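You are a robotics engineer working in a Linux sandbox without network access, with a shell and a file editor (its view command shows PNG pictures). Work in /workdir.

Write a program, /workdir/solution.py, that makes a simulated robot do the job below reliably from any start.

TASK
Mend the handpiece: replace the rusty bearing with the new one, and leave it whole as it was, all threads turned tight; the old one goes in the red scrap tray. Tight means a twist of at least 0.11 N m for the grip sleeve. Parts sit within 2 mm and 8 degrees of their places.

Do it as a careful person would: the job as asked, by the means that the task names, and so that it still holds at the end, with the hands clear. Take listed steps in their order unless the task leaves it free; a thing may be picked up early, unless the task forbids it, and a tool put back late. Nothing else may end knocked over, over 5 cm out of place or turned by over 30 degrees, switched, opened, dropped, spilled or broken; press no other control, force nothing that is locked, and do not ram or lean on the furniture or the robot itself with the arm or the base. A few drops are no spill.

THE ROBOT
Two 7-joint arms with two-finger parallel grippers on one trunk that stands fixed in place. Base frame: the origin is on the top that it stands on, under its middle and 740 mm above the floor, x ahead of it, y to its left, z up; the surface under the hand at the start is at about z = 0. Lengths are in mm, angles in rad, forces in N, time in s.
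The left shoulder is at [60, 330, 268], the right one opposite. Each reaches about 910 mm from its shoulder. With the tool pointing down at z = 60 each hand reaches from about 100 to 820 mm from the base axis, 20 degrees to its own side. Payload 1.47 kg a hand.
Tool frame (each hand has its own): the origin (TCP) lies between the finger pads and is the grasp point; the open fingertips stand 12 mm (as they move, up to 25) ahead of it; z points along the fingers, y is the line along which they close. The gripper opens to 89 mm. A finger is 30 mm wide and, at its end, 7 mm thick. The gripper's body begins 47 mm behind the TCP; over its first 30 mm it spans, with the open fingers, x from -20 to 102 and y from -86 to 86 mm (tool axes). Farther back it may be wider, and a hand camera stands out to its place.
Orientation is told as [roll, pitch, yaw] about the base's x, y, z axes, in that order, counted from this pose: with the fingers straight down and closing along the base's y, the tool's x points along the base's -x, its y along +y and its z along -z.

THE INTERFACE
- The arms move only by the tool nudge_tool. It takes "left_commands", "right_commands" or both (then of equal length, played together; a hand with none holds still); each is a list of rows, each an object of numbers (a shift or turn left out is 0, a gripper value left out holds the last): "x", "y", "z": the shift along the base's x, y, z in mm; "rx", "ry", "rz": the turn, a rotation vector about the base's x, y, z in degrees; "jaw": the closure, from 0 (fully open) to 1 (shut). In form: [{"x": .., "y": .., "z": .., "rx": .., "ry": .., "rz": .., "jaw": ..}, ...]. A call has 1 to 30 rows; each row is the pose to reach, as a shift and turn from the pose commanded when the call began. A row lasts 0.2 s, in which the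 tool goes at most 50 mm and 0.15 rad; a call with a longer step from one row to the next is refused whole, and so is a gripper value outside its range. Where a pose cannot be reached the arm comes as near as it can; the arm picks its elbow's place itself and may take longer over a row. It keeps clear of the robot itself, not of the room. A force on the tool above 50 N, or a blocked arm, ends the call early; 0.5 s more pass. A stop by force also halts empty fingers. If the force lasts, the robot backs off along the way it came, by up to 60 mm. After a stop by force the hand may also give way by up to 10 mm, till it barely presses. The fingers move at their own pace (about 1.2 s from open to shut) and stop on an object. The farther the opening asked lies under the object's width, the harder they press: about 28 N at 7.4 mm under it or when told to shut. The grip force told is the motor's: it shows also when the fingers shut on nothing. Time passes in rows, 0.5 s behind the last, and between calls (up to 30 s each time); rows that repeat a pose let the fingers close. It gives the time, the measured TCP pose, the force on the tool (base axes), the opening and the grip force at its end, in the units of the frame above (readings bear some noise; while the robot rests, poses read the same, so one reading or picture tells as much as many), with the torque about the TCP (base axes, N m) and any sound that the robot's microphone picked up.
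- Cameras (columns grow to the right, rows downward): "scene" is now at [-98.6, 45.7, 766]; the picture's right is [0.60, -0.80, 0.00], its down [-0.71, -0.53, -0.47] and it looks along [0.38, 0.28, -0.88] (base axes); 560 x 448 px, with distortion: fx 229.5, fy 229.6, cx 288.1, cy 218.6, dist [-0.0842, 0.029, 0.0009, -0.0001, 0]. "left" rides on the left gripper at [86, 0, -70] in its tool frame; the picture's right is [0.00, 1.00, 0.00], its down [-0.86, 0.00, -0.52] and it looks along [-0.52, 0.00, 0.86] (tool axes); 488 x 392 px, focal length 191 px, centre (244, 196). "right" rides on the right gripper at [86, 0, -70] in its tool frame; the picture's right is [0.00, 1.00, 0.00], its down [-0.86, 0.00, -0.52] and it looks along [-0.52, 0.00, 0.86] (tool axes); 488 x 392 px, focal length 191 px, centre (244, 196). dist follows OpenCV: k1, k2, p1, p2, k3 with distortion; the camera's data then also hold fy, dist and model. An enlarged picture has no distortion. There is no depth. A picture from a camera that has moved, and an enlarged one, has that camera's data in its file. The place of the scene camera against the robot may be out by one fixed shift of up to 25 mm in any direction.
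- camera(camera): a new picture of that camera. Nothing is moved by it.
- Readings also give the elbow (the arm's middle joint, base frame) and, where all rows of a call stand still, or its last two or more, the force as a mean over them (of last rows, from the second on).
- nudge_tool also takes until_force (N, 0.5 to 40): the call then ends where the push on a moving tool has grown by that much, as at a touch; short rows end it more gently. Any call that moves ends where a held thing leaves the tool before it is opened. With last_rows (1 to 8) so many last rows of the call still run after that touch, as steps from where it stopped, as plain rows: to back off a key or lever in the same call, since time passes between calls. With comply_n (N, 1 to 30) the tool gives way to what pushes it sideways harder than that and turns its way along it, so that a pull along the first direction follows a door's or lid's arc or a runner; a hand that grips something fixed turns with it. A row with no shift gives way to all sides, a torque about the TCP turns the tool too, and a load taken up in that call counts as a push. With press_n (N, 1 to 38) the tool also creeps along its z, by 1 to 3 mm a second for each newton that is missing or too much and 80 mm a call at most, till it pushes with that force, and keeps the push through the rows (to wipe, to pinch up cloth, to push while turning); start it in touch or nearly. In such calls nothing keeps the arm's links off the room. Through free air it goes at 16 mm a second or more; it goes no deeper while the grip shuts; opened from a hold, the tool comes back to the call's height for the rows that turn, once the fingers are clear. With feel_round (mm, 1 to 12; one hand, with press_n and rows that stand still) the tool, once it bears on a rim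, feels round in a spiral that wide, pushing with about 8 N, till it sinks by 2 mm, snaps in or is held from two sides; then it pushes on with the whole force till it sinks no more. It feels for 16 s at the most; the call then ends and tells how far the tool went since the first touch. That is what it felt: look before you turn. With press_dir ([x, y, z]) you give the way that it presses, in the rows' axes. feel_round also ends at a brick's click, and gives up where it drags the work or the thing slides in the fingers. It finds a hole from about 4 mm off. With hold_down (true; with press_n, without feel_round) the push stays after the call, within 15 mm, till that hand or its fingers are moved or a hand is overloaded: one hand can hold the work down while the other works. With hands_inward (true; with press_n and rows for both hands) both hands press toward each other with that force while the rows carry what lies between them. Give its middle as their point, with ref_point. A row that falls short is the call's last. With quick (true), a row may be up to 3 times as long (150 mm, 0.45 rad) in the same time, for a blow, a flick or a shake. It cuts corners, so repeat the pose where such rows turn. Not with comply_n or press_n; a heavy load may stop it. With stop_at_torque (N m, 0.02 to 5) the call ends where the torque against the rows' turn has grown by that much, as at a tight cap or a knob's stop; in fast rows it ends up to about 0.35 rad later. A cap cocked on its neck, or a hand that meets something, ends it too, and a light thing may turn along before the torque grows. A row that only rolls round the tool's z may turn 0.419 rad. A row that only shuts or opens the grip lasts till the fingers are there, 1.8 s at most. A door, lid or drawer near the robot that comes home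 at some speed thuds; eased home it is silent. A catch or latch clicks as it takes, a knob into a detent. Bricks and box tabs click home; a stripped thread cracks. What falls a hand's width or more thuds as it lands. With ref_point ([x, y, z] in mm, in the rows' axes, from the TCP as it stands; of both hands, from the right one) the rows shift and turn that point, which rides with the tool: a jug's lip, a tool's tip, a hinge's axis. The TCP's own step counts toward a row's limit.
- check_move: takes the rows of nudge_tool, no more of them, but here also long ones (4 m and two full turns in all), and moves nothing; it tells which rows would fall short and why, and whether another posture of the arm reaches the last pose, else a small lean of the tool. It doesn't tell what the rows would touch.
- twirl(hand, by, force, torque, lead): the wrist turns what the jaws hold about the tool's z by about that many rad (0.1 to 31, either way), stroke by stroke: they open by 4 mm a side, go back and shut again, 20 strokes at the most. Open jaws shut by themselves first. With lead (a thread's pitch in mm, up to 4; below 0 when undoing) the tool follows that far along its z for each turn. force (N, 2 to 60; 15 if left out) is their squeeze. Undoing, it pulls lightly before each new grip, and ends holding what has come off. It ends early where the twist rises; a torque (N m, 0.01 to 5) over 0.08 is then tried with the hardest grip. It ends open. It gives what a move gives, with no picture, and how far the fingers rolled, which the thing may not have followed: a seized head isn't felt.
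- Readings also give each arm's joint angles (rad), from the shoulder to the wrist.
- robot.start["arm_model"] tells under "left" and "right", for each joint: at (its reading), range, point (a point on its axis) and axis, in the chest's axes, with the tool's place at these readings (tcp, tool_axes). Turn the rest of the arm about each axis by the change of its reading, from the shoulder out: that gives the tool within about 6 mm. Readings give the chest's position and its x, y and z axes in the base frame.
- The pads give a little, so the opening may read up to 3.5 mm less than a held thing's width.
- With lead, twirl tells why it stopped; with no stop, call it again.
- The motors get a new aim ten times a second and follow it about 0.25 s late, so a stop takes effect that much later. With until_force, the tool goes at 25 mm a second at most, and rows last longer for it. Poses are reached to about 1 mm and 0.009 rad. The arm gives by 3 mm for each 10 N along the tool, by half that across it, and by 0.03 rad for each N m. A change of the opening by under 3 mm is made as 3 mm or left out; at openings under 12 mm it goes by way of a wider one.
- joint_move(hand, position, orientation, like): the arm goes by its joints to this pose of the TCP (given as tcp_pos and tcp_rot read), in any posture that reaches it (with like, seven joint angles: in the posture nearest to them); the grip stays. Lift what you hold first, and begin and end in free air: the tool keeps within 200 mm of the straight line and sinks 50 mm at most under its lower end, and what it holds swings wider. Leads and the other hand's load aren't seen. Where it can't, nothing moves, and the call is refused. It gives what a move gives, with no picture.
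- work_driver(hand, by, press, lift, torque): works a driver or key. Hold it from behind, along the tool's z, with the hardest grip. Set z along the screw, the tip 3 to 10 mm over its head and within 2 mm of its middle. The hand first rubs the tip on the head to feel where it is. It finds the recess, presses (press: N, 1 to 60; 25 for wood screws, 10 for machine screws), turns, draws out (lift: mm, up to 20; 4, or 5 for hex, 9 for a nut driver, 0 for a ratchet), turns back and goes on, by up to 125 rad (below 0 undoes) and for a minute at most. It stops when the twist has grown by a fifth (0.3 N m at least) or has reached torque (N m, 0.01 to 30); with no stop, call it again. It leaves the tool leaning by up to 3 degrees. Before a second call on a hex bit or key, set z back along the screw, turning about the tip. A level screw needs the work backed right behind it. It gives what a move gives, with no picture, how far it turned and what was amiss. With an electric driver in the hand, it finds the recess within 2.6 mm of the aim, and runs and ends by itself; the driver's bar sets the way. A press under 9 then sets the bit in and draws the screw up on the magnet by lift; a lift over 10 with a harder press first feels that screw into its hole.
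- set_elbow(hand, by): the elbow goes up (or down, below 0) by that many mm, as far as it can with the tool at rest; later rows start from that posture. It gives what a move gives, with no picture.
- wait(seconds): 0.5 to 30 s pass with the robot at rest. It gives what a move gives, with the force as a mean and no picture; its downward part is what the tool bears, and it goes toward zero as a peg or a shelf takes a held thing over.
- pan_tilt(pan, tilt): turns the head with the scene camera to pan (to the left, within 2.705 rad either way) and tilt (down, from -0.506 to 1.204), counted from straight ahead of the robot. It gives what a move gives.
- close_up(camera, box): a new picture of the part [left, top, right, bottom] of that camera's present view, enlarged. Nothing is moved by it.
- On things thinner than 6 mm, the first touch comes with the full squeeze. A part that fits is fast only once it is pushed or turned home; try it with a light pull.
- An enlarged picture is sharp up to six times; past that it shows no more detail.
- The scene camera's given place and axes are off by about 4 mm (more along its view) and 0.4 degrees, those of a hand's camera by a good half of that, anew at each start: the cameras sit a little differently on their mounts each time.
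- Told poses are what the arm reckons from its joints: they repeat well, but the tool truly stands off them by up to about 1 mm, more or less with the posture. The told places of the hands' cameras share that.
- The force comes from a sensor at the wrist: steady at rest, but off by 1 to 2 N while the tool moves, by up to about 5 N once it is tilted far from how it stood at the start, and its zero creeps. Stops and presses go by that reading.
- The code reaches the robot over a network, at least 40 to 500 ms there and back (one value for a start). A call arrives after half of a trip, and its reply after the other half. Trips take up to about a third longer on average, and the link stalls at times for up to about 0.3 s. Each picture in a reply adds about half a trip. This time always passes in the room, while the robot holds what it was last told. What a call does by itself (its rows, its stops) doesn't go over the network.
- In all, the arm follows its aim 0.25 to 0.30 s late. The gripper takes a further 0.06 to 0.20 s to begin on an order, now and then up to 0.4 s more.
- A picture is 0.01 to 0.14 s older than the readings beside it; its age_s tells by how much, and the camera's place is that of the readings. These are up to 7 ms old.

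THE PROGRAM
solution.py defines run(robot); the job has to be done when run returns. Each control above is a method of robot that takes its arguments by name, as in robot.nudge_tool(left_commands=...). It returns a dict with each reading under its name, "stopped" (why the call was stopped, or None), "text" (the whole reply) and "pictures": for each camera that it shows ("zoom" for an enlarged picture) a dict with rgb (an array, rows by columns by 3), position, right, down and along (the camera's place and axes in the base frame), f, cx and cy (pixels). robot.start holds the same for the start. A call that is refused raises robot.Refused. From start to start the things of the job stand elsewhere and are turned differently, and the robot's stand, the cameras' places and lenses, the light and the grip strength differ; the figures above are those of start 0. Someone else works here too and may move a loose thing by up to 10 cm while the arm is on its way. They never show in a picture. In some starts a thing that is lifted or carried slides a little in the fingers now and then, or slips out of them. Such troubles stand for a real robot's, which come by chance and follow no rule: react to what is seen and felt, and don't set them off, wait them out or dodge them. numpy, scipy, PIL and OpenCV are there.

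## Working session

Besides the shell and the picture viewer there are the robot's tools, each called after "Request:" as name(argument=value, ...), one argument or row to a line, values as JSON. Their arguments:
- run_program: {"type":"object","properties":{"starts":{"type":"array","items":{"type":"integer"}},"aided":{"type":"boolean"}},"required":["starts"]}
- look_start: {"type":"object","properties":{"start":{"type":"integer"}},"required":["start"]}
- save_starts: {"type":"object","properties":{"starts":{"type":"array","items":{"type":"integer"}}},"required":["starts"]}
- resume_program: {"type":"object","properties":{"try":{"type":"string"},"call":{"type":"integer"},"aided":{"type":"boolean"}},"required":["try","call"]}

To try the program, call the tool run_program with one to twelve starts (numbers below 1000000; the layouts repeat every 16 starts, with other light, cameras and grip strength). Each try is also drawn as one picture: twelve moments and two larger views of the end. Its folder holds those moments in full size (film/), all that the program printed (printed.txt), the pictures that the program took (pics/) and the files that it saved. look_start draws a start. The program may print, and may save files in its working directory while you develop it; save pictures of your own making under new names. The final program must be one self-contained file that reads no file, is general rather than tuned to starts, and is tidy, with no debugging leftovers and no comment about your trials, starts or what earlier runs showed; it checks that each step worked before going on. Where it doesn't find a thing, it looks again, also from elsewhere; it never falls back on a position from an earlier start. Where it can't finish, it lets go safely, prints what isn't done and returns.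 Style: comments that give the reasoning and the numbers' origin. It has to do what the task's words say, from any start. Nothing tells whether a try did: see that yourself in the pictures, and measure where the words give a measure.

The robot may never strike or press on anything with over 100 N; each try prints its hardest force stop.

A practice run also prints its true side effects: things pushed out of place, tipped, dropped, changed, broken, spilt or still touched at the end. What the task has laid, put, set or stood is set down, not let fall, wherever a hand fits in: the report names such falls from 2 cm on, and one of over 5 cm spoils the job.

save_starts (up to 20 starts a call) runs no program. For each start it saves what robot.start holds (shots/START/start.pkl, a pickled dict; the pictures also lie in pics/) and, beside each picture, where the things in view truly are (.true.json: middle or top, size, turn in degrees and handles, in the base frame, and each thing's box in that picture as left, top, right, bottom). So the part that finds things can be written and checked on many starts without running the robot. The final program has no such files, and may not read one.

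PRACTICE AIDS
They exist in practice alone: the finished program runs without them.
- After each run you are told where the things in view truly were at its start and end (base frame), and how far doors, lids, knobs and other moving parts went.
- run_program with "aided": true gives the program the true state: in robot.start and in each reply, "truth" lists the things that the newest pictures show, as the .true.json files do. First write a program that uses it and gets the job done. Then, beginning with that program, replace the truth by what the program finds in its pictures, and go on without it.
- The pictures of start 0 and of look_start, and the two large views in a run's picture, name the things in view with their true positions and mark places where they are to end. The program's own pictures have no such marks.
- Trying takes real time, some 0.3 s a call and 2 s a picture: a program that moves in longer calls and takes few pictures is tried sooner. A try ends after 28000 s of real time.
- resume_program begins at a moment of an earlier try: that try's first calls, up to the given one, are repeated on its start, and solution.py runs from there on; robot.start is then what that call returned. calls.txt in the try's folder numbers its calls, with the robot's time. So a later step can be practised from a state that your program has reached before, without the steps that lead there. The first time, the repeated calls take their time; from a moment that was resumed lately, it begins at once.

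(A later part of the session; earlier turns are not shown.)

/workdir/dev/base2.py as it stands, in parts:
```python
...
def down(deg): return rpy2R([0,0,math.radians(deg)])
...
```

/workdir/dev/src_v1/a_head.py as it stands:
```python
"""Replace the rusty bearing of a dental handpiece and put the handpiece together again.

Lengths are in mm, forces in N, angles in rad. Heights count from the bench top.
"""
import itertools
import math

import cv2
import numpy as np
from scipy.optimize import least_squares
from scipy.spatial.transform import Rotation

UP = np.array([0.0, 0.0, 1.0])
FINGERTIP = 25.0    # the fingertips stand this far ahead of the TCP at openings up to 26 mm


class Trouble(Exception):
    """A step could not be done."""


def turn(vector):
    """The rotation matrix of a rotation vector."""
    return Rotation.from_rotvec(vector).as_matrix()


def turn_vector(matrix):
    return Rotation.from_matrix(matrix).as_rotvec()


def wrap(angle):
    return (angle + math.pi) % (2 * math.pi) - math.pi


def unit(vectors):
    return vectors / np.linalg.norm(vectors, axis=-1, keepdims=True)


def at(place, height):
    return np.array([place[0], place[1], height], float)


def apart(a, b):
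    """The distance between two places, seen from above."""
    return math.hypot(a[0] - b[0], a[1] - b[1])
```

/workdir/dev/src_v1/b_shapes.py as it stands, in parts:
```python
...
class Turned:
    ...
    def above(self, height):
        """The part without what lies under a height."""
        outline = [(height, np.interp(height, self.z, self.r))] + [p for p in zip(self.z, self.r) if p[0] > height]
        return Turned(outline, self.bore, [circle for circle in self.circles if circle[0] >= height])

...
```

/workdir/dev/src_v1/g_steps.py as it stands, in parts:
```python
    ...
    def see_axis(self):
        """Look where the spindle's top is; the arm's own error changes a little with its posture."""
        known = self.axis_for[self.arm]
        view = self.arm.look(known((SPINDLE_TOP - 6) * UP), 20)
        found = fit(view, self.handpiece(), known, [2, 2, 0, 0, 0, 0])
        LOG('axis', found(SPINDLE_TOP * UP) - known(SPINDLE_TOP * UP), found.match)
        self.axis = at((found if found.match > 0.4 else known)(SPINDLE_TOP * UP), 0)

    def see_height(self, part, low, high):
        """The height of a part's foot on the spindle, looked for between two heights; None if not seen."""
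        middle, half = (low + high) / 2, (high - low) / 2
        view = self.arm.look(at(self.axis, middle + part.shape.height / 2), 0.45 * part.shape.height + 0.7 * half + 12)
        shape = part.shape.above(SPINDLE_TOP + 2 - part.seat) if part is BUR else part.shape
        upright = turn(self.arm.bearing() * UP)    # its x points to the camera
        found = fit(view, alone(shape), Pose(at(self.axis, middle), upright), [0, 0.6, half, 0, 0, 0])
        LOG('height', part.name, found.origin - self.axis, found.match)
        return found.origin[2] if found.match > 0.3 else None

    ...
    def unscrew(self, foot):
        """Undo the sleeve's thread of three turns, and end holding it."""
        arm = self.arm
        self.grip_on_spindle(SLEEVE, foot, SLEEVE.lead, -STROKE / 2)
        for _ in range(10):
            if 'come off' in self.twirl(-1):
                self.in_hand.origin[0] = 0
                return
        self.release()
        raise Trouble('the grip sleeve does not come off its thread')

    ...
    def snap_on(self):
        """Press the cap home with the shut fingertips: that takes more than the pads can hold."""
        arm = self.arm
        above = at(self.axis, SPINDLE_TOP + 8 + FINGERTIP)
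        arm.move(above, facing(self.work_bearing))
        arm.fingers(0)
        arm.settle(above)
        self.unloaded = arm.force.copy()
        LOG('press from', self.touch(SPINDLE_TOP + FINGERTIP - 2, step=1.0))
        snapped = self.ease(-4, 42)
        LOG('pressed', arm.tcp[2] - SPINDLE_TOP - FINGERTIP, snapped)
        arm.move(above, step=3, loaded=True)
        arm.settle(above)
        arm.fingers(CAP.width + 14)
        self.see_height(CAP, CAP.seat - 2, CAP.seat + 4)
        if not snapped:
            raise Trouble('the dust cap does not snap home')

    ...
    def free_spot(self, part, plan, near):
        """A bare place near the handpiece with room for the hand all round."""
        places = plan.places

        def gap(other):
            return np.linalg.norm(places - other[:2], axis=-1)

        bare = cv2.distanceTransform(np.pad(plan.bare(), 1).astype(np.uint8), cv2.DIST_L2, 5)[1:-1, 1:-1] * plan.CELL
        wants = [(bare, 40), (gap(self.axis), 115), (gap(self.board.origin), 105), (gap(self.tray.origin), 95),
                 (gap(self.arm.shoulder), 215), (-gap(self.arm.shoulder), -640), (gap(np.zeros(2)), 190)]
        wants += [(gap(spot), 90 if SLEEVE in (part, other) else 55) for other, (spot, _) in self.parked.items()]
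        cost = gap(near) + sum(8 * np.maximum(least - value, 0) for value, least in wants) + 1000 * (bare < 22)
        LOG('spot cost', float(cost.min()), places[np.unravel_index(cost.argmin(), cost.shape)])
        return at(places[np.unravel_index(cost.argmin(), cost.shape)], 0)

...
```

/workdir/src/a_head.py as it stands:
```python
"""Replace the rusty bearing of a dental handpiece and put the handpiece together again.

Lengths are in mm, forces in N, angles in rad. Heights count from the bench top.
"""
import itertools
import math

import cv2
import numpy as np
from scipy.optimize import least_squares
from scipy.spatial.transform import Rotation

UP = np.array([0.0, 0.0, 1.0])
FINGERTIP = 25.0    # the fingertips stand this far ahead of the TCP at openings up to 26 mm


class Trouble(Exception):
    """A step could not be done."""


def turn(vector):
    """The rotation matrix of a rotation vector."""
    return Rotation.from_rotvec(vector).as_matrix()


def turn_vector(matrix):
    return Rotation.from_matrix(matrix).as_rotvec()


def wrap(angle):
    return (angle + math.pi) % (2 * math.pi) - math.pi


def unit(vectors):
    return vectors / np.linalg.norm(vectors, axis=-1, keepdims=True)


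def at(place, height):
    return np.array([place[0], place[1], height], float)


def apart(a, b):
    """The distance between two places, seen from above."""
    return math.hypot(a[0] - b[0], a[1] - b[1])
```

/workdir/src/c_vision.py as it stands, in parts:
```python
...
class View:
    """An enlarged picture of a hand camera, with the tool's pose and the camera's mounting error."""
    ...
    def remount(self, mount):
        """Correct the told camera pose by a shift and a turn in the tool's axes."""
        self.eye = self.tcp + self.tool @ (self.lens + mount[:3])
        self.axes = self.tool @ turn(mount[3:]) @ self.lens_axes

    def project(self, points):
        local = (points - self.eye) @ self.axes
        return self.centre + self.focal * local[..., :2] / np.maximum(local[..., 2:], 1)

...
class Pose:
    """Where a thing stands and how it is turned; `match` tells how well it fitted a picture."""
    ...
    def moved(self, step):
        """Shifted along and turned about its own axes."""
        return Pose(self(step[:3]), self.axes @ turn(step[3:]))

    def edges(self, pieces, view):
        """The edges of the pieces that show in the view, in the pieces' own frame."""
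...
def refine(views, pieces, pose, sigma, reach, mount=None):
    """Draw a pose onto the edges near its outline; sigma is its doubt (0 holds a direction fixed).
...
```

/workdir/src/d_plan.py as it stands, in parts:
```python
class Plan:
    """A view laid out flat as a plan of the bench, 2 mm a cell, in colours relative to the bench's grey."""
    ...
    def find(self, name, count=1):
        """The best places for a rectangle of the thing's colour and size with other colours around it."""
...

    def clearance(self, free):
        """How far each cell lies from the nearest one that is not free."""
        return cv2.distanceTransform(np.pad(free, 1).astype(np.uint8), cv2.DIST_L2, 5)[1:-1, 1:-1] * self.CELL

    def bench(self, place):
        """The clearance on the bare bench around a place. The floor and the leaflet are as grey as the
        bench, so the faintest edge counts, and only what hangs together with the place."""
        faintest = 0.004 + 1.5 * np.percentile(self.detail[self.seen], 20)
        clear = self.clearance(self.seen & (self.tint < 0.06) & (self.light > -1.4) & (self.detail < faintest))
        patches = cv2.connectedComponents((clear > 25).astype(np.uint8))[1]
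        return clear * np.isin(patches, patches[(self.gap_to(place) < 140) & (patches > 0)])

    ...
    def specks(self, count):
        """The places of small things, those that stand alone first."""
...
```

View /workdir/pics/m.png

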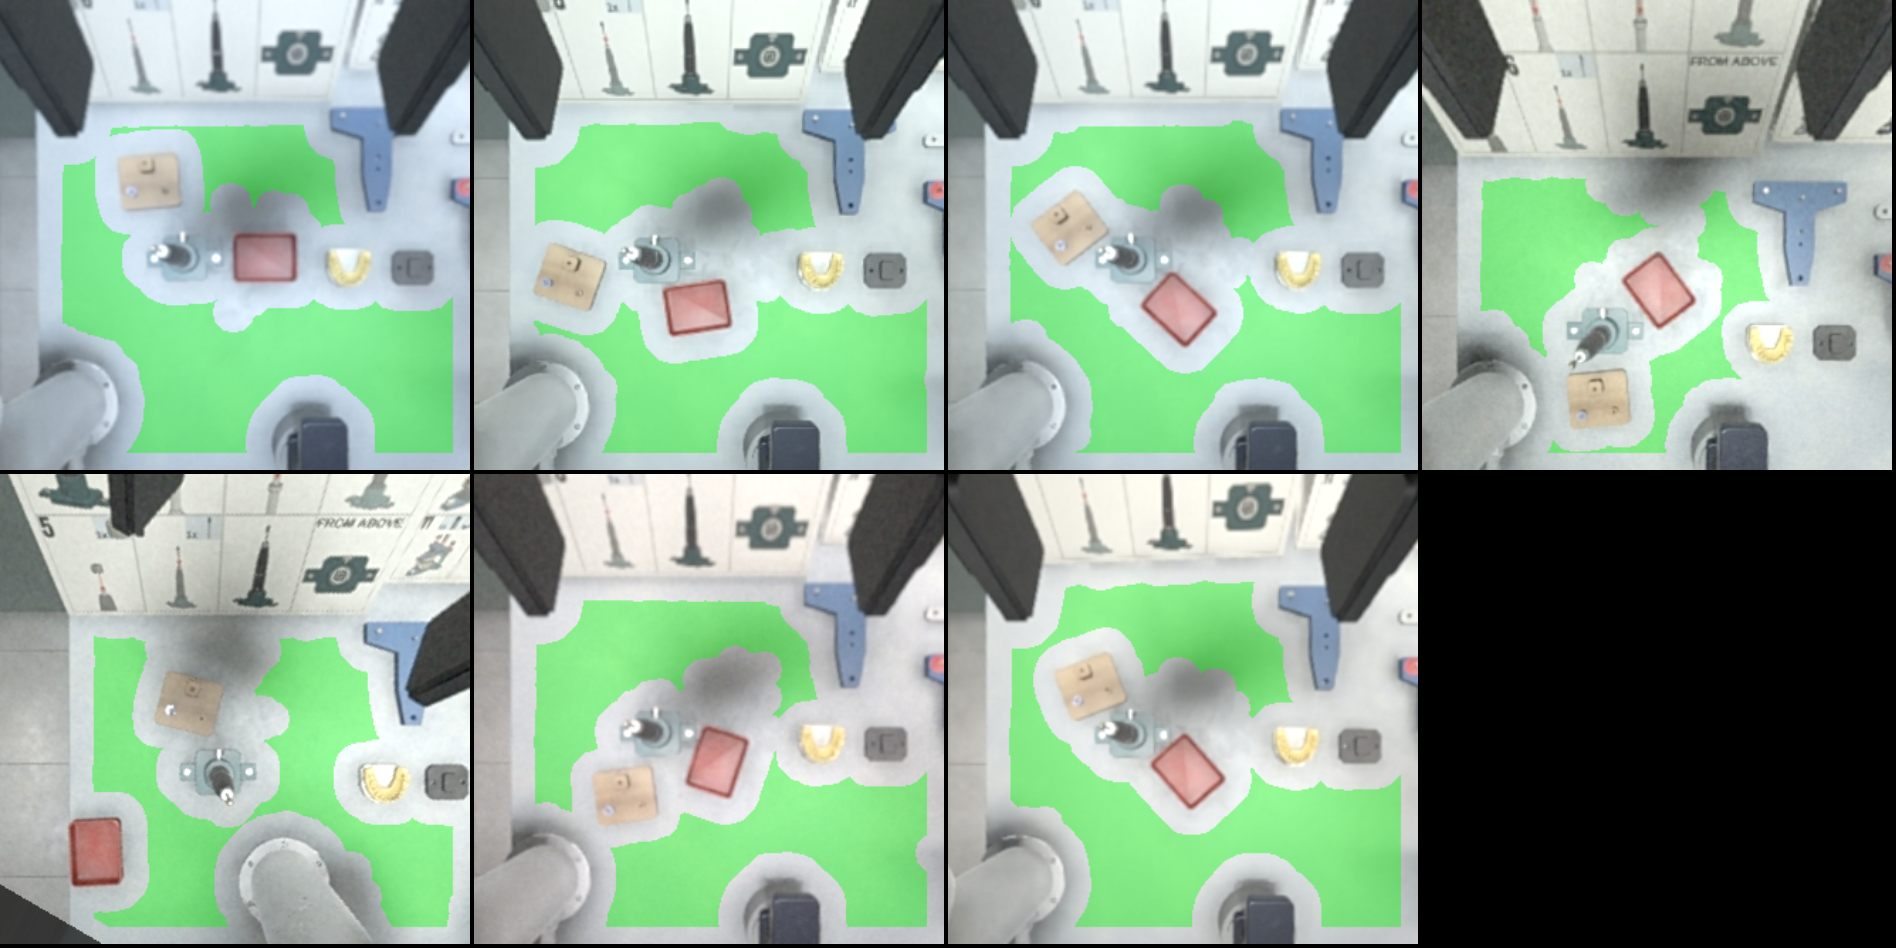

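```bash
cd /workdir && cat > src/e_arm.py <<'EOF'
# ------------------------------------------------------------------------------------------------
# Moving: one arm, with its hand and its camera.
# ------------------------------------------------------------------------------------------------

TOOL_DOWN = np.diag([-1.0, 1.0, -1.0])    # the tool's axes at roll, pitch and yaw 0
FULL_OPENING = 88.7
TCP = np.zeros(3)


def facing(bearing, lean=0.0):
    """The tool's axes with the camera's side toward a bearing, and the wrist leaning over to that side.

    Such a lean keeps the pads vertical, so they can still take an upright part.
    """
    return turn((bearing - math.pi) * UP) @ TOOL_DOWN @ turn([0, -lean, 0])


def bearing_of(tool):
    return math.atan2(tool[0, 1], -tool[1, 1])


def lean_of(tool):
    return math.atan2(-tool[2, 0], -tool[2, 2])


class Arm:
    def __init__(self, robot, side):
        self.robot, self.side = robot, side
        self.sign = 1 if side == 'left' else -1
        self.shoulder = np.array(robot.start['arm_model'][side]['point'][0]) + robot.start['chest position']
        self.mount = np.zeros(6)    # the camera's mounting error: shift and turn in the tool's axes
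        self.read(robot.start)
        self.forget_aim()
        picture = robot.start['pictures'][side]
        self.frame, self.focal = np.array(np.shape(picture['rgb'])[1::-1], float), picture['f']
        self.lens = (picture['position'] - self.tcp) @ self.tool
        self.lens_axes = self.tool.T @ np.array([picture['right'], picture['down'], picture['along']]).T

    def call(self, control, **arguments):
        try:
            return getattr(self.robot, control)(**arguments)
        except self.robot.Refused as refusal:
            raise Trouble('%s was refused: %s' % (control, refusal)) from None

    def read(self, reply):
        self.reply = reply
        self.tcp = np.array(reply[self.side + '_tcp_pos'], float)
        self.tool = Rotation.from_euler('xyz', reply[self.side + '_tcp_rot']).as_matrix() @ TOOL_DOWN
        self.force = np.array(reply[self.side + '_force'], float)
        self.opening = reply[self.side + '_opening']
        self.joints = reply[self.side + '_joint angles']
        self.twist = reply[self.side + '_wrist_torque'][2]
        self.still = False
        return reply

    def heard(self, sound):
        return sound in str(self.reply.get('heard'))

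    def forget_aim(self):
        """Rows count from the commanded pose, which is not told; start again from the reading."""
        self.aim, self.aim_tool, self.trust = self.tcp.copy(), self.tool.copy(), 1

    def do(self, control, **arguments):
        """Call one of the robot's own routines for this hand."""
        reply = self.read(self.call(control, hand=self.side, **arguments))
        self.forget_aim()
        return reply

    def play(self, poses, opening=None, loaded=False, **options):
        """Go through poses [(place, axes), ...], one a row. Returns whether the last was reached."""
        rows = []
        for place, tool in poses:
            numbers = np.r_[place - self.aim, np.degrees(turn_vector(tool @ self.aim_tool.T))]
            rows.append(dict(zip(('x', 'y', 'z', 'rx', 'ry', 'rz'), numbers.tolist())))
            if opening is not None:
                rows[-1]['jaw'] = min(max(1 - opening / FULL_OPENING, 0.0), 1.0)
        reply = self.read(self.call('nudge_tool', **{self.side + '_commands': rows}, **options))
        if reply['stopped'] or 'out of reach' in reply['text']:
            self.forget_aim()
            return False
        self.aim, self.aim_tool = np.array(poses[-1][0], float), poses[-1][1]
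        self.still = len(rows) > 1 and rows[-1] == rows[-2]
        if not loaded:
            # The joints land up to 0.4 mm off their aim, differently each time: average that out.
            # More than that in free air means that the aim was lost track of.
            self.trust = min(self.trust + 1, 5) if np.linalg.norm(self.tcp - self.aim) < 0.9 else 1
            self.aim += (self.tcp - self.aim) / self.trust
            self.aim_tool = turn(turn_vector(self.tool @ self.aim_tool.T) / self.trust) @ self.aim_tool
        return True

    def move(self, place, tool=None, point=TCP, step=30.0, rest=0, **options):
        """Take a point of the tool straight to a place, `step` mm a row, and stay for `rest` rows.

        Returns whether it got there.
        """
        tool = self.aim_tool if tool is None else tool
        while True:
            start = self.aim + self.aim_tool @ point
            shift, twist = place - start, turn_vector(tool @ self.aim_tool.T)
            count = math.ceil(max(np.linalg.norm(shift) / step, np.linalg.norm(twist) / 0.14, 1))
            shares = np.arange(1, min(count, 30 - rest) + 1) / count
            tools = [turn(share * twist) @ self.aim_tool for share in shares]
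            poses = [(start + share * shift - axes @ point, axes) for share, axes in zip(shares, tools)]
            reached = self.play(poses + poses[-1:] * rest, **options)
            if not reached or len(poses) == count:
                return reached

    def settle(self, place, tool=None, point=TCP):
        """Go to a pose in free air, again if need be, till the reading agrees with it."""
        tool = self.aim_tool if tool is None else tool
        for _ in range(4):
            if not self.move(place, tool, point, rest=1):
                raise Trouble('the hand was stopped on its way to %s' % np.round(place))
            if np.linalg.norm(self.tcp + self.tool @ point - place) < 0.45:
                break

    def polar(self, place):
        """The azimuth and the distance of a place from the shoulder."""
        return math.atan2(place[1] - self.shoulder[1], place[0] - self.shoulder[0]), apart(place, self.shoulder)

    def strain(self, place, tool):
        """How far the wrist, 320 mm behind the TCP, would stand outside the ring that it can reach."""
        distance = self.polar(place - 320 * tool[:, 2])[1]
        nearest = np.interp(place[2], [30, 70, 140], [200, 170, 148])    # by check_move, with 10 mm to spare
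        return max(nearest - distance, distance - 680, 0)

    def swing(self, place, tool, **options):
        """Go to a pose on an arc about the shoulder. So the hand never nears the arm's own base,
        and the wrist never rolls through its end stop, where the camera faces the shoulder."""
        def state(point, axes):
            azimuth, distance = self.polar(point)
            return np.array([azimuth, distance, point[2], wrap(bearing_of(axes) - azimuth), lean_of(axes)])

        start, end = state(self.aim, self.aim_tool), state(place, tool)
        start[3] = self.sign * self.joints[6] + wrap(start[3] - self.sign * self.joints[6])
        change = end - start
        length = np.linalg.norm([change[0] * max(start[1], end[1]), change[1], change[2]])
        count = math.ceil(max(length / 35, math.hypot(change[0] + change[3], change[4]) / 0.125, 1))
        poses = []
        for share in np.arange(1, count + 1) / count:
            azimuth, distance, height, roll, lean = start + share * change
            poses.append((at(self.shoulder + distance * toward(azimuth), height), facing(azimuth + roll, lean)))
        if not all(self.play(poses[k:k + 30], **options) for k in range(0, count, 30)):
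            raise Trouble('the hand was stopped on its way to %s' % np.round(place))

    def jump(self, place, bearing, lean=0.0):
        """Go by the joints to a pose high up, into the plain posture with the elbow on top."""
        azimuth = self.polar(place)[0]
        self.do('joint_move', position=[float(v) for v in place],
                orientation=Rotation.from_matrix(facing(bearing, lean) @ TOOL_DOWN).as_euler('xyz').tolist(),
                like=[-self.sign * azimuth, 0, 0, 1.5, 0, 1.6, self.sign * wrap(bearing - azimuth)])

    def fingers(self, opening):
        self.play([(self.aim, self.aim_tool)], opening, loaded=True)
        self.still = True

    def look(self, point=None, radius=None):
        """A picture of what lies within a radius of a point, or of all that the camera sees."""
        if not self.still:
            self.move(self.aim, rest=1, loaded=True)    # the arm takes a moment to come to rest
        low, high = np.zeros(2), self.frame
        if point is not None:
            x, y, depth = ((point - self.tcp) @ self.tool - self.lens - self.mount[:3]) @ self.lens_axes
            scale = self.focal / max(depth, 20)
            half = self.frame * np.clip(scale * radius / self.frame[1], 1 / 12, 1 / 2)    # sharp up to 6 times
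            low = np.clip(self.frame / 2 + scale * np.array([x, y]) - half, 0, self.frame - 2 * half)
            high = np.minimum(low + 2 * half, self.frame)
        return View(self.call('close_up', camera=self.side, box=np.r_[low, high].tolist())['pictures']['zoom'], self)


EOF
python3 - <<'EOF'
p='src/a_head.py'; s=open(p).read()
s=s.replace('''def apart(a, b):''','''def toward(bearing):
    return np.array([math.cos(bearing), math.sin(bearing), 0.0])


def apart(a, b):''')
open(p,'w').write(s)
EOF
cat > src/f_job.py <<'EOF'
# ------------------------------------------------------------------------------------------------
# The job. The handpiece stands upright in a bolted holder. Its parts come off upward in the order
# bur, dust cap, grip sleeve, collar, bearing, and go on again the other way round.
# ------------------------------------------------------------------------------------------------

class Part:
    def __init__(self, name, shape, seat, lead, width, rests=0):
        self.name, self.shape = name, shape
        self.seat = seat      # the height of its foot on the handpiece
        self.lead = lead      # how far its foot stands ahead of the TCP when it is held
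        self.width = width    # the opening that the fingers read on it
        self.rests = rests    # how far above its seat it stays till it is screwed or pressed home


# Each lead keeps the pads on the part alone and the fingertips off what lies under it.
BUR = Part('bur', CUTTER, 143, 60, 5.0)
CAP = Part('dust cap', NOSE, 151, 25.5, 12.6, 1)
SLEEVE = Part('grip sleeve', TUBE, 86, 36, 23.2, 3)
COLLAR = Part('collar', BRASS_RING, 129, 26.5, 11.5)
OLD = Part('rusty bearing', RUSTY_RING, 124, 19, 12.5)
NEW = Part('new bearing', SEALED_RING, 124, 19, 12.7)

SPINDLE_TOP = 161.0
BEARING_PEG, SPARE_PEG, BUR_BLOCK = np.array([[-22.0, -16, 0], [22, -16, 0], [0, 20, 0]])   # on the board
BOARD_TOP, PEG_SHOULDER, BLOCK_TOP, BLOCK_FLOOR, TRAY_FLOOR = 8.0, 18.0, 26.0, 10.0, 4.0
BOARD = [(PLATE, np.zeros(3)), (BLOCK, BUR_BLOCK), (FUNNEL, BUR_BLOCK), (PEG, SPARE_PEG), (PEG, BEARING_PEG)]
TRAVEL = 238.0    # TCP height: the fingertips clear the bur, and a held bur the spindle, by 17 mm
STROKE = 2.9      # the wrist's turn in one stroke on the sleeve
PADS = np.array([0.0, 0.0, 20.0])    # where the pads take a small part, in the tool's frame

# The hand as points in the tool's frame, from boxes: x from, x to, half width, and the z of the front.
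HAND = np.array([(x, y, front - behind)
                 for least, most, side, front in ((-15, 15, 30, FINGERTIP), (-15, 15, 42, 5), (-12, 12, 68, -8),
                                                  (-40, 40, 53, -47), (0, 113, 20, -60))
                 for x in np.linspace(least, most, 2 + (most - least) // 12)
                 for y in np.linspace(-side, side, 2 + side // 6) for behind in (0, 30)])


def alone(shape):
    return [(shape, np.zeros(3))]


class Bench:
    """Where things are, and how the hand gets to them."""

    def __init__(self, robot):
        self.arms = [Arm(robot, 'left'), Arm(robot, 'right')]
        self.arm = None                 # the arm at work; the other one waits out of the way
        self.stand = self.axis = None   # the handpiece's measured pose, and its axis as last seen
        self.board = self.tray = None
        self.plan = self.clear = None   # a plan of the bench, and the free room at each of its cells
        self.mounted = [OLD, COLLAR, SLEEVE, CAP, BUR]
        self.on_board = {NEW: at(BEARING_PEG, PEG_SHOULDER)}    # part: its foot in the board's frame
        self.parked = {}                                        # part: where its foot was last seen

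    def rest(self, arm):
        """Put an arm high up at its own side."""
        azimuth = arm.sign * math.radians(80)
        arm.jump(at(arm.shoulder + 380 * toward(azimuth), 450), azimuth)

    def rise(self, height=TRAVEL):
        if self.arm.aim[2] < height - 1:
            self.arm.move(at(self.arm.aim, height))

    def use(self, arm, place, bearing, lean=0.0):
        """Bring an arm high over a place, after sending the other away."""
        if arm is not self.arm:
            self.rest(self.arms[1 - self.arms.index(arm)])
        self.arm = arm
        arm.jump(at(place, 400), bearing, lean)

    def travel(self, place, tool):
        """Go over everything to above a place."""
        self.rise()
        self.arm.swing(at(place, TRAVEL), tool)

    def loose(self):
        """The feet of the parts that stand on the bench, on the board or in the tray."""
        return {**self.parked, **{part: self.board(foot) for part, foot in self.on_board.items()}}

    def obstacles(self, place):
        """What stands about, as upright cylinders (x, y, radius, height), save what is at the place."""
        things = [(self.axis, 56, 12), (self.axis, 36, 55), (self.axis, 13, 150), (self.axis, 7, 195),
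                  (np.zeros(2), 60, 900)] + [(arm.shoulder, 65, 900) for arm in self.arms]
        things += [(foot, part.shape.radius, foot[2] + part.shape.height) for part, foot in self.loose().items()]
        things += [(self.board(BUR_BLOCK), 14, BLOCK_TOP), (self.board(SPARE_PEG), 5, 23)]
        things += [(point, 2, TRAY.height) for point in self.tray(TRAY.edges(None)[0][::2])]
        return np.array([(*centre[:2], radius, height) for centre, radius, height in things
                         if apart(centre, place) > 12])

    def stance(self, place, liked=None, lean=None, plan=None):
        """The tool's axes for working with the TCP at a place: within reach, with room for the hand,
        leaning no more than that takes, and else facing as liked. A plan adds the things that it shows."""
        azimuth, known = self.arm.polar(place)[0], self.obstacles(place)
        liked = 0 if liked is None else np.clip(wrap(liked - azimuth), -2.3, 2.3)
        clear = None if plan is None else plan.clearance(~plan.things() | (plan.gap_to(place) < 24))

        def merit(choice):
            tool = facing(azimuth + choice[0], choice[1])
            hand = place + HAND @ tool.T
            beside = np.linalg.norm(hand[:, None, :2] - known[:, :2], axis=-1) - known[:, 2]
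            room = min(np.maximum(beside, 3 * (hand[:, 2:] - known[:, 3])).min(), 30)
            if plan is not None:
                # A plan tells no heights. Most things are low, but keep the camera off them if it can be.
                gaps = plan.value_at(clear, hand)
                room = min(room, gaps[hand[:, 2] < 45].min(initial=30)) + 10 * np.mean(gaps > 10)
            return room - 5 * self.arm.strain(place, tool) - 150 * choice[1] - 2 * abs(choice[0] - liked)

        leans = np.arange(0, 0.41, 0.04) if lean is None else [lean]
        roll, lean = max(itertools.product(np.r_[liked, np.linspace(-2.3, 2.3, 31)], leans), key=merit)
        LOG('stance', place, roll, lean, merit((roll, lean)))
        return facing(azimuth + roll, lean)

    def handpiece(self):
        return ([(MOTOR, np.zeros(3)), (SPINDLE, np.zeros(3))]
                + [(part.shape, part.seat * UP) for part in self.mounted])

    def survey(self):
        """Look over the bench from one place after another till all three things are found."""
        left, right = self.arms
        for arm, place, bearing in ((right, (300, 100), 180), (left, (330, 420), 150), (left, (260, 130), -140),
                                    (right, (330, -150), 140), (right, (330, -420), -150), (left, (200, 600), 170)):
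            # Leaning back by 0.35 rad, the camera looks almost straight down.
            self.use(arm, place, math.radians(bearing), -0.35)
            plan = Plan(arm.look(), place, 400)
            # A leaflet shows the holder too, so a teal patch counts only if a handpiece stands on it.
            for patch in plan.find('holder', 3):
                if self.axis is None and patch.match > 0.15:
                    view = arm.look(at(patch.origin, 110), 110)
                    found = fit(view, self.handpiece(), Pose(patch.origin), [16, 16, 0, 0, 0, 0])
                    LOG('holder', patch.origin, patch.match, found.origin, found.match)
                    self.axis = found.origin if found.match > 0.3 else None
            for name in ('board', 'tray'):
                found, known = plan.find(name)[0], getattr(self, name)
                LOG(name, found.origin, found.match)
                if found.match > 0.55 and (known is None or found.match > known.match):
                    setattr(self, name, found)
            if self.axis is not None and apart(self.axis, place) < 220 and self.plan is None:
                self.plan, self.clear = plan, plan.bench(self.axis)
            if self.plan and self.board and self.tray:
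                self.board = self.fit_board(self.board)
                return
        raise Trouble('the handpiece, the parts board and the scrap tray were not all found')

    def fit_board(self, rough):
        """The board's exact pose. Its outline is nearly square, so all four quarter turns are tried."""
        view = self.arm.look(at(rough.origin, 10), 70)
        pieces = BOARD + ([(SEALED_RING, self.on_board[NEW])] if NEW in self.on_board else [])
        fits = [fit(view, pieces, rough.moved(np.r_[0, 0, 0, k * math.pi / 2 * UP]), [10, 10, 0, 0, 0, 0.2])
                for k in range(4)]
        LOG('board fits', np.array([f.match for f in fits]))
        return max(fits, key=lambda found: found.match)

    def measure_camera(self):
        """Find the camera's mounting error and the handpiece's axis together, from views all round.

        Rolling the wrist swings the error about while the handpiece stays, which tells them apart.
        The arm nearer to the handpiece does the job: it is the stiffer one there.
        """
        arm, views = min(self.arms, key=lambda a: a.polar(self.axis)[1]), []
        azimuth = arm.polar(self.axis)[0]
        self.use(arm, self.axis, azimuth)
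        arm.swing(at(self.axis, 260), facing(azimuth - 2.0))
        arm.fingers(70)
        pose = fit(arm.look(at(self.axis, 130), 60), self.handpiece(), Pose(self.axis), [16, 16, 0, 0, 0, 0])
        LOG('first', pose.origin, pose.match)
        if pose.match < 0.25:
            raise Trouble('the handpiece is not where it was seen')
        for roll, height in ((-2.0, 205), (-1.2, 165), (-0.4, 240), (0.4, 205), (1.2, 165), (2.0, 240)):
            arm.swing(at(pose.origin, height), facing(azimuth + roll))
            views.append(arm.look(at(pose.origin, 160), 30 if height > 200 else 42))
        # Each view's own fit gives a start; the mounting error makes them differ by a few mm.
        fits = [fit(view, self.handpiece(), pose, [12, 12, 0, 0, 0, 0]) for view in views]
        pixels = [view.project(found(SPINDLE_TOP * UP)) for view, found in zip(views, fits)]
        LOG('fits', np.array([np.r_[f.origin[:2], f.match] for f in fits]))

        def scatter(values):
            for view in views:
                view.remount(np.r_[values[2:], 0, 0, 0])
            return np.r_[np.concatenate([view.project(at(values, SPINDLE_TOP)) - pixel
                                         for view, pixel in zip(views, pixels)]), values[2:] / 2]

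        rough = least_squares(scatter, np.r_[pose.origin[:2], 0, 0, 0], loss='soft_l1').x
        pose, mount = refine(views, self.handpiece(), Pose(at(rough, 0)), [1, 1, 0.5, 0.002, 0.002, 0], 5,
                             np.r_[rough[2:], 0, 0, 0])
        LOG('mount', rough, pose.origin, 1000 * pose.axes[:2, 2], pose.match, mount[:3], 1000 * mount[3:])
        if pose.match < 0.35:
            raise Trouble('the camera could not be measured against the handpiece')
        arm.mount, self.stand, self.axis = mount, pose, at(pose(SPINDLE_TOP * UP), 0)

    def see_axis(self):
        """Look where the spindle's top is; the arm's own error changes a little with its posture."""
        view = self.arm.look(self.stand((SPINDLE_TOP - 6) * UP), 20)
        found = fit(view, self.handpiece(), self.stand, [2, 2, 0, 0, 0, 0])
        LOG('axis', found(SPINDLE_TOP * UP) - self.stand(SPINDLE_TOP * UP), found.match)
        self.axis = at((found if found.match > 0.4 else self.stand)(SPINDLE_TOP * UP), 0)

    def see_height(self, part, low, high):
        """The height of a part's foot on the spindle, looked for between two heights; None if not seen."""
        middle, half = (low + high) / 2, (high - low) / 2
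        view = self.arm.look(at(self.axis, middle + part.shape.height / 2), 0.45 * part.shape.height + 0.7 * half + 12)
        shape = part.shape.above(SPINDLE_TOP + 2 - part.seat) if part is BUR else part.shape
        upright = turn(bearing_of(view.tool) * UP)    # its x points to the camera
        found = fit(view, alone(shape), Pose(at(self.axis, middle), upright), [0, 0.6, half, 0, 0, 0])
        LOG('height', part.name, found.origin - self.axis, found.match)
        return found.origin[2] if found.match > 0.3 else None

    def lookouts(self, place):
        """Take the hand to one viewpoint after another: over a place, from other sides, then around it."""
        azimuth = self.arm.polar(place)[0]
        around = [(place + 140 * toward(azimuth + k * math.pi / 3), 0) for k in range(6)]
        for spot, roll in [(place, -1.6), (place, 1.6)] + around:
            bearing, distance = self.arm.polar(spot)
            if self.plan.value_at(self.clear, spot[None])[0] > 0 or apart(spot, self.axis) < 200:
                self.travel(self.arm.shoulder + np.clip(distance, 170, 620) * toward(bearing), facing(bearing + roll))
                yield at(self.arm.aim, 0)

    def go_over(self, name, offset, height, lean=None):
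        """Go over a point of the board or of the tray, which someone may have moved meanwhile.

        Returns the point and the tool's axes for working there with the TCP at a height.
        """
        def see(centre):
            found = Plan(self.arm.look(at(centre, 8), 190), centre, 170, 10).find(name)[0]
            LOG(name, 'again', found.origin, found.match)
            if found.match > 0.45:
                setattr(self, name, self.fit_board(found) if name == 'board' else found)
            return found.match > 0.45

        for _ in range(4):
            place = getattr(self, name)(offset)
            tool = self.stance(at(place, height), lean=lean)
            self.travel(place, tool)
            if not see(place) and not any(see(spot) for spot in self.lookouts(place)):
                break
            if apart(getattr(self, name)(offset), place) < 7 and apart(self.arm.aim, place) < 3:
                return getattr(self, name)(offset), tool
        raise Trouble('the %s was not found' % name)

    def see_standing(self, part, foot, span):
        """Look closely for a part that stands upright with its foot within a span of a place."""
        view = self.arm.look(foot + part.shape.height / 2 * UP, 0.4 * part.shape.height + span + 10)
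        found = fit(view, alone(part.shape), Pose(foot), [span, span, 0, 0, 0, 0])
        LOG('standing', part.name, found.origin, found.origin - foot, found.match)
        return found

    def search_for(self, part, place):
        """Find a loose part that is not where it was, among the specks around that place."""
        others = [foot for other, foot in self.loose().items() if other is not part]
        for spot in self.lookouts(place):
            plan = Plan(self.arm.look(spot, 190), spot, 170, part.shape.height / 2)
            fits = [self.see_standing(part, speck, 8 + 0.2 * part.shape.height) for speck in plan.specks(6)
                    if all(apart(speck, other) > 14 for other in others)]
            found = max(fits, key=lambda pose: pose.match, default=None)
            if found and found.match > 0.55:
                self.parked[part] = found.origin
                return
        raise Trouble('the %s was not found' % part.name)

    def free_spot(self, part):
        """A bare place near the handpiece, with room for the hand all round and well within its reach."""
        gap_to = self.plan.gap_to
        wants = [(self.clear, 50), (gap_to(self.axis), 115), (gap_to(self.board.origin), 105),
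                 (gap_to(self.tray.origin), 95), (gap_to(self.arm.shoulder), 240), (gap_to(np.zeros(2)), 190)]
        wants += [(gap_to(foot), 90 if SLEEVE in (part, other) else 60) for other, foot in self.parked.items()]
        cost = (gap_to(self.axis) + sum(8 * np.maximum(least - value, 0) for value, least in wants)
                + 1000 * (self.clear < 25))
        LOG('spot cost', float(cost.min()), self.plan.places[np.unravel_index(cost.argmin(), cost.shape)])
        return at(self.plan.places[np.unravel_index(cost.argmin(), cost.shape)], 0)


EOF
python3 - <<'EOF'
p='src/d_plan.py'; s=open(p).read()
s=s.replace('''    def clearance(self, free):''','''    def value_at(self, cells, points):
        index = np.round((points[:, :2] - self.places[0, 0]) / self.CELL).astype(int)
        return cells[tuple(np.clip(index, 0, len(cells) - 1).T)]

    def clearance(self, free):''')
open(p,'w').write(s)
EOF
```

```text
(no output)
```

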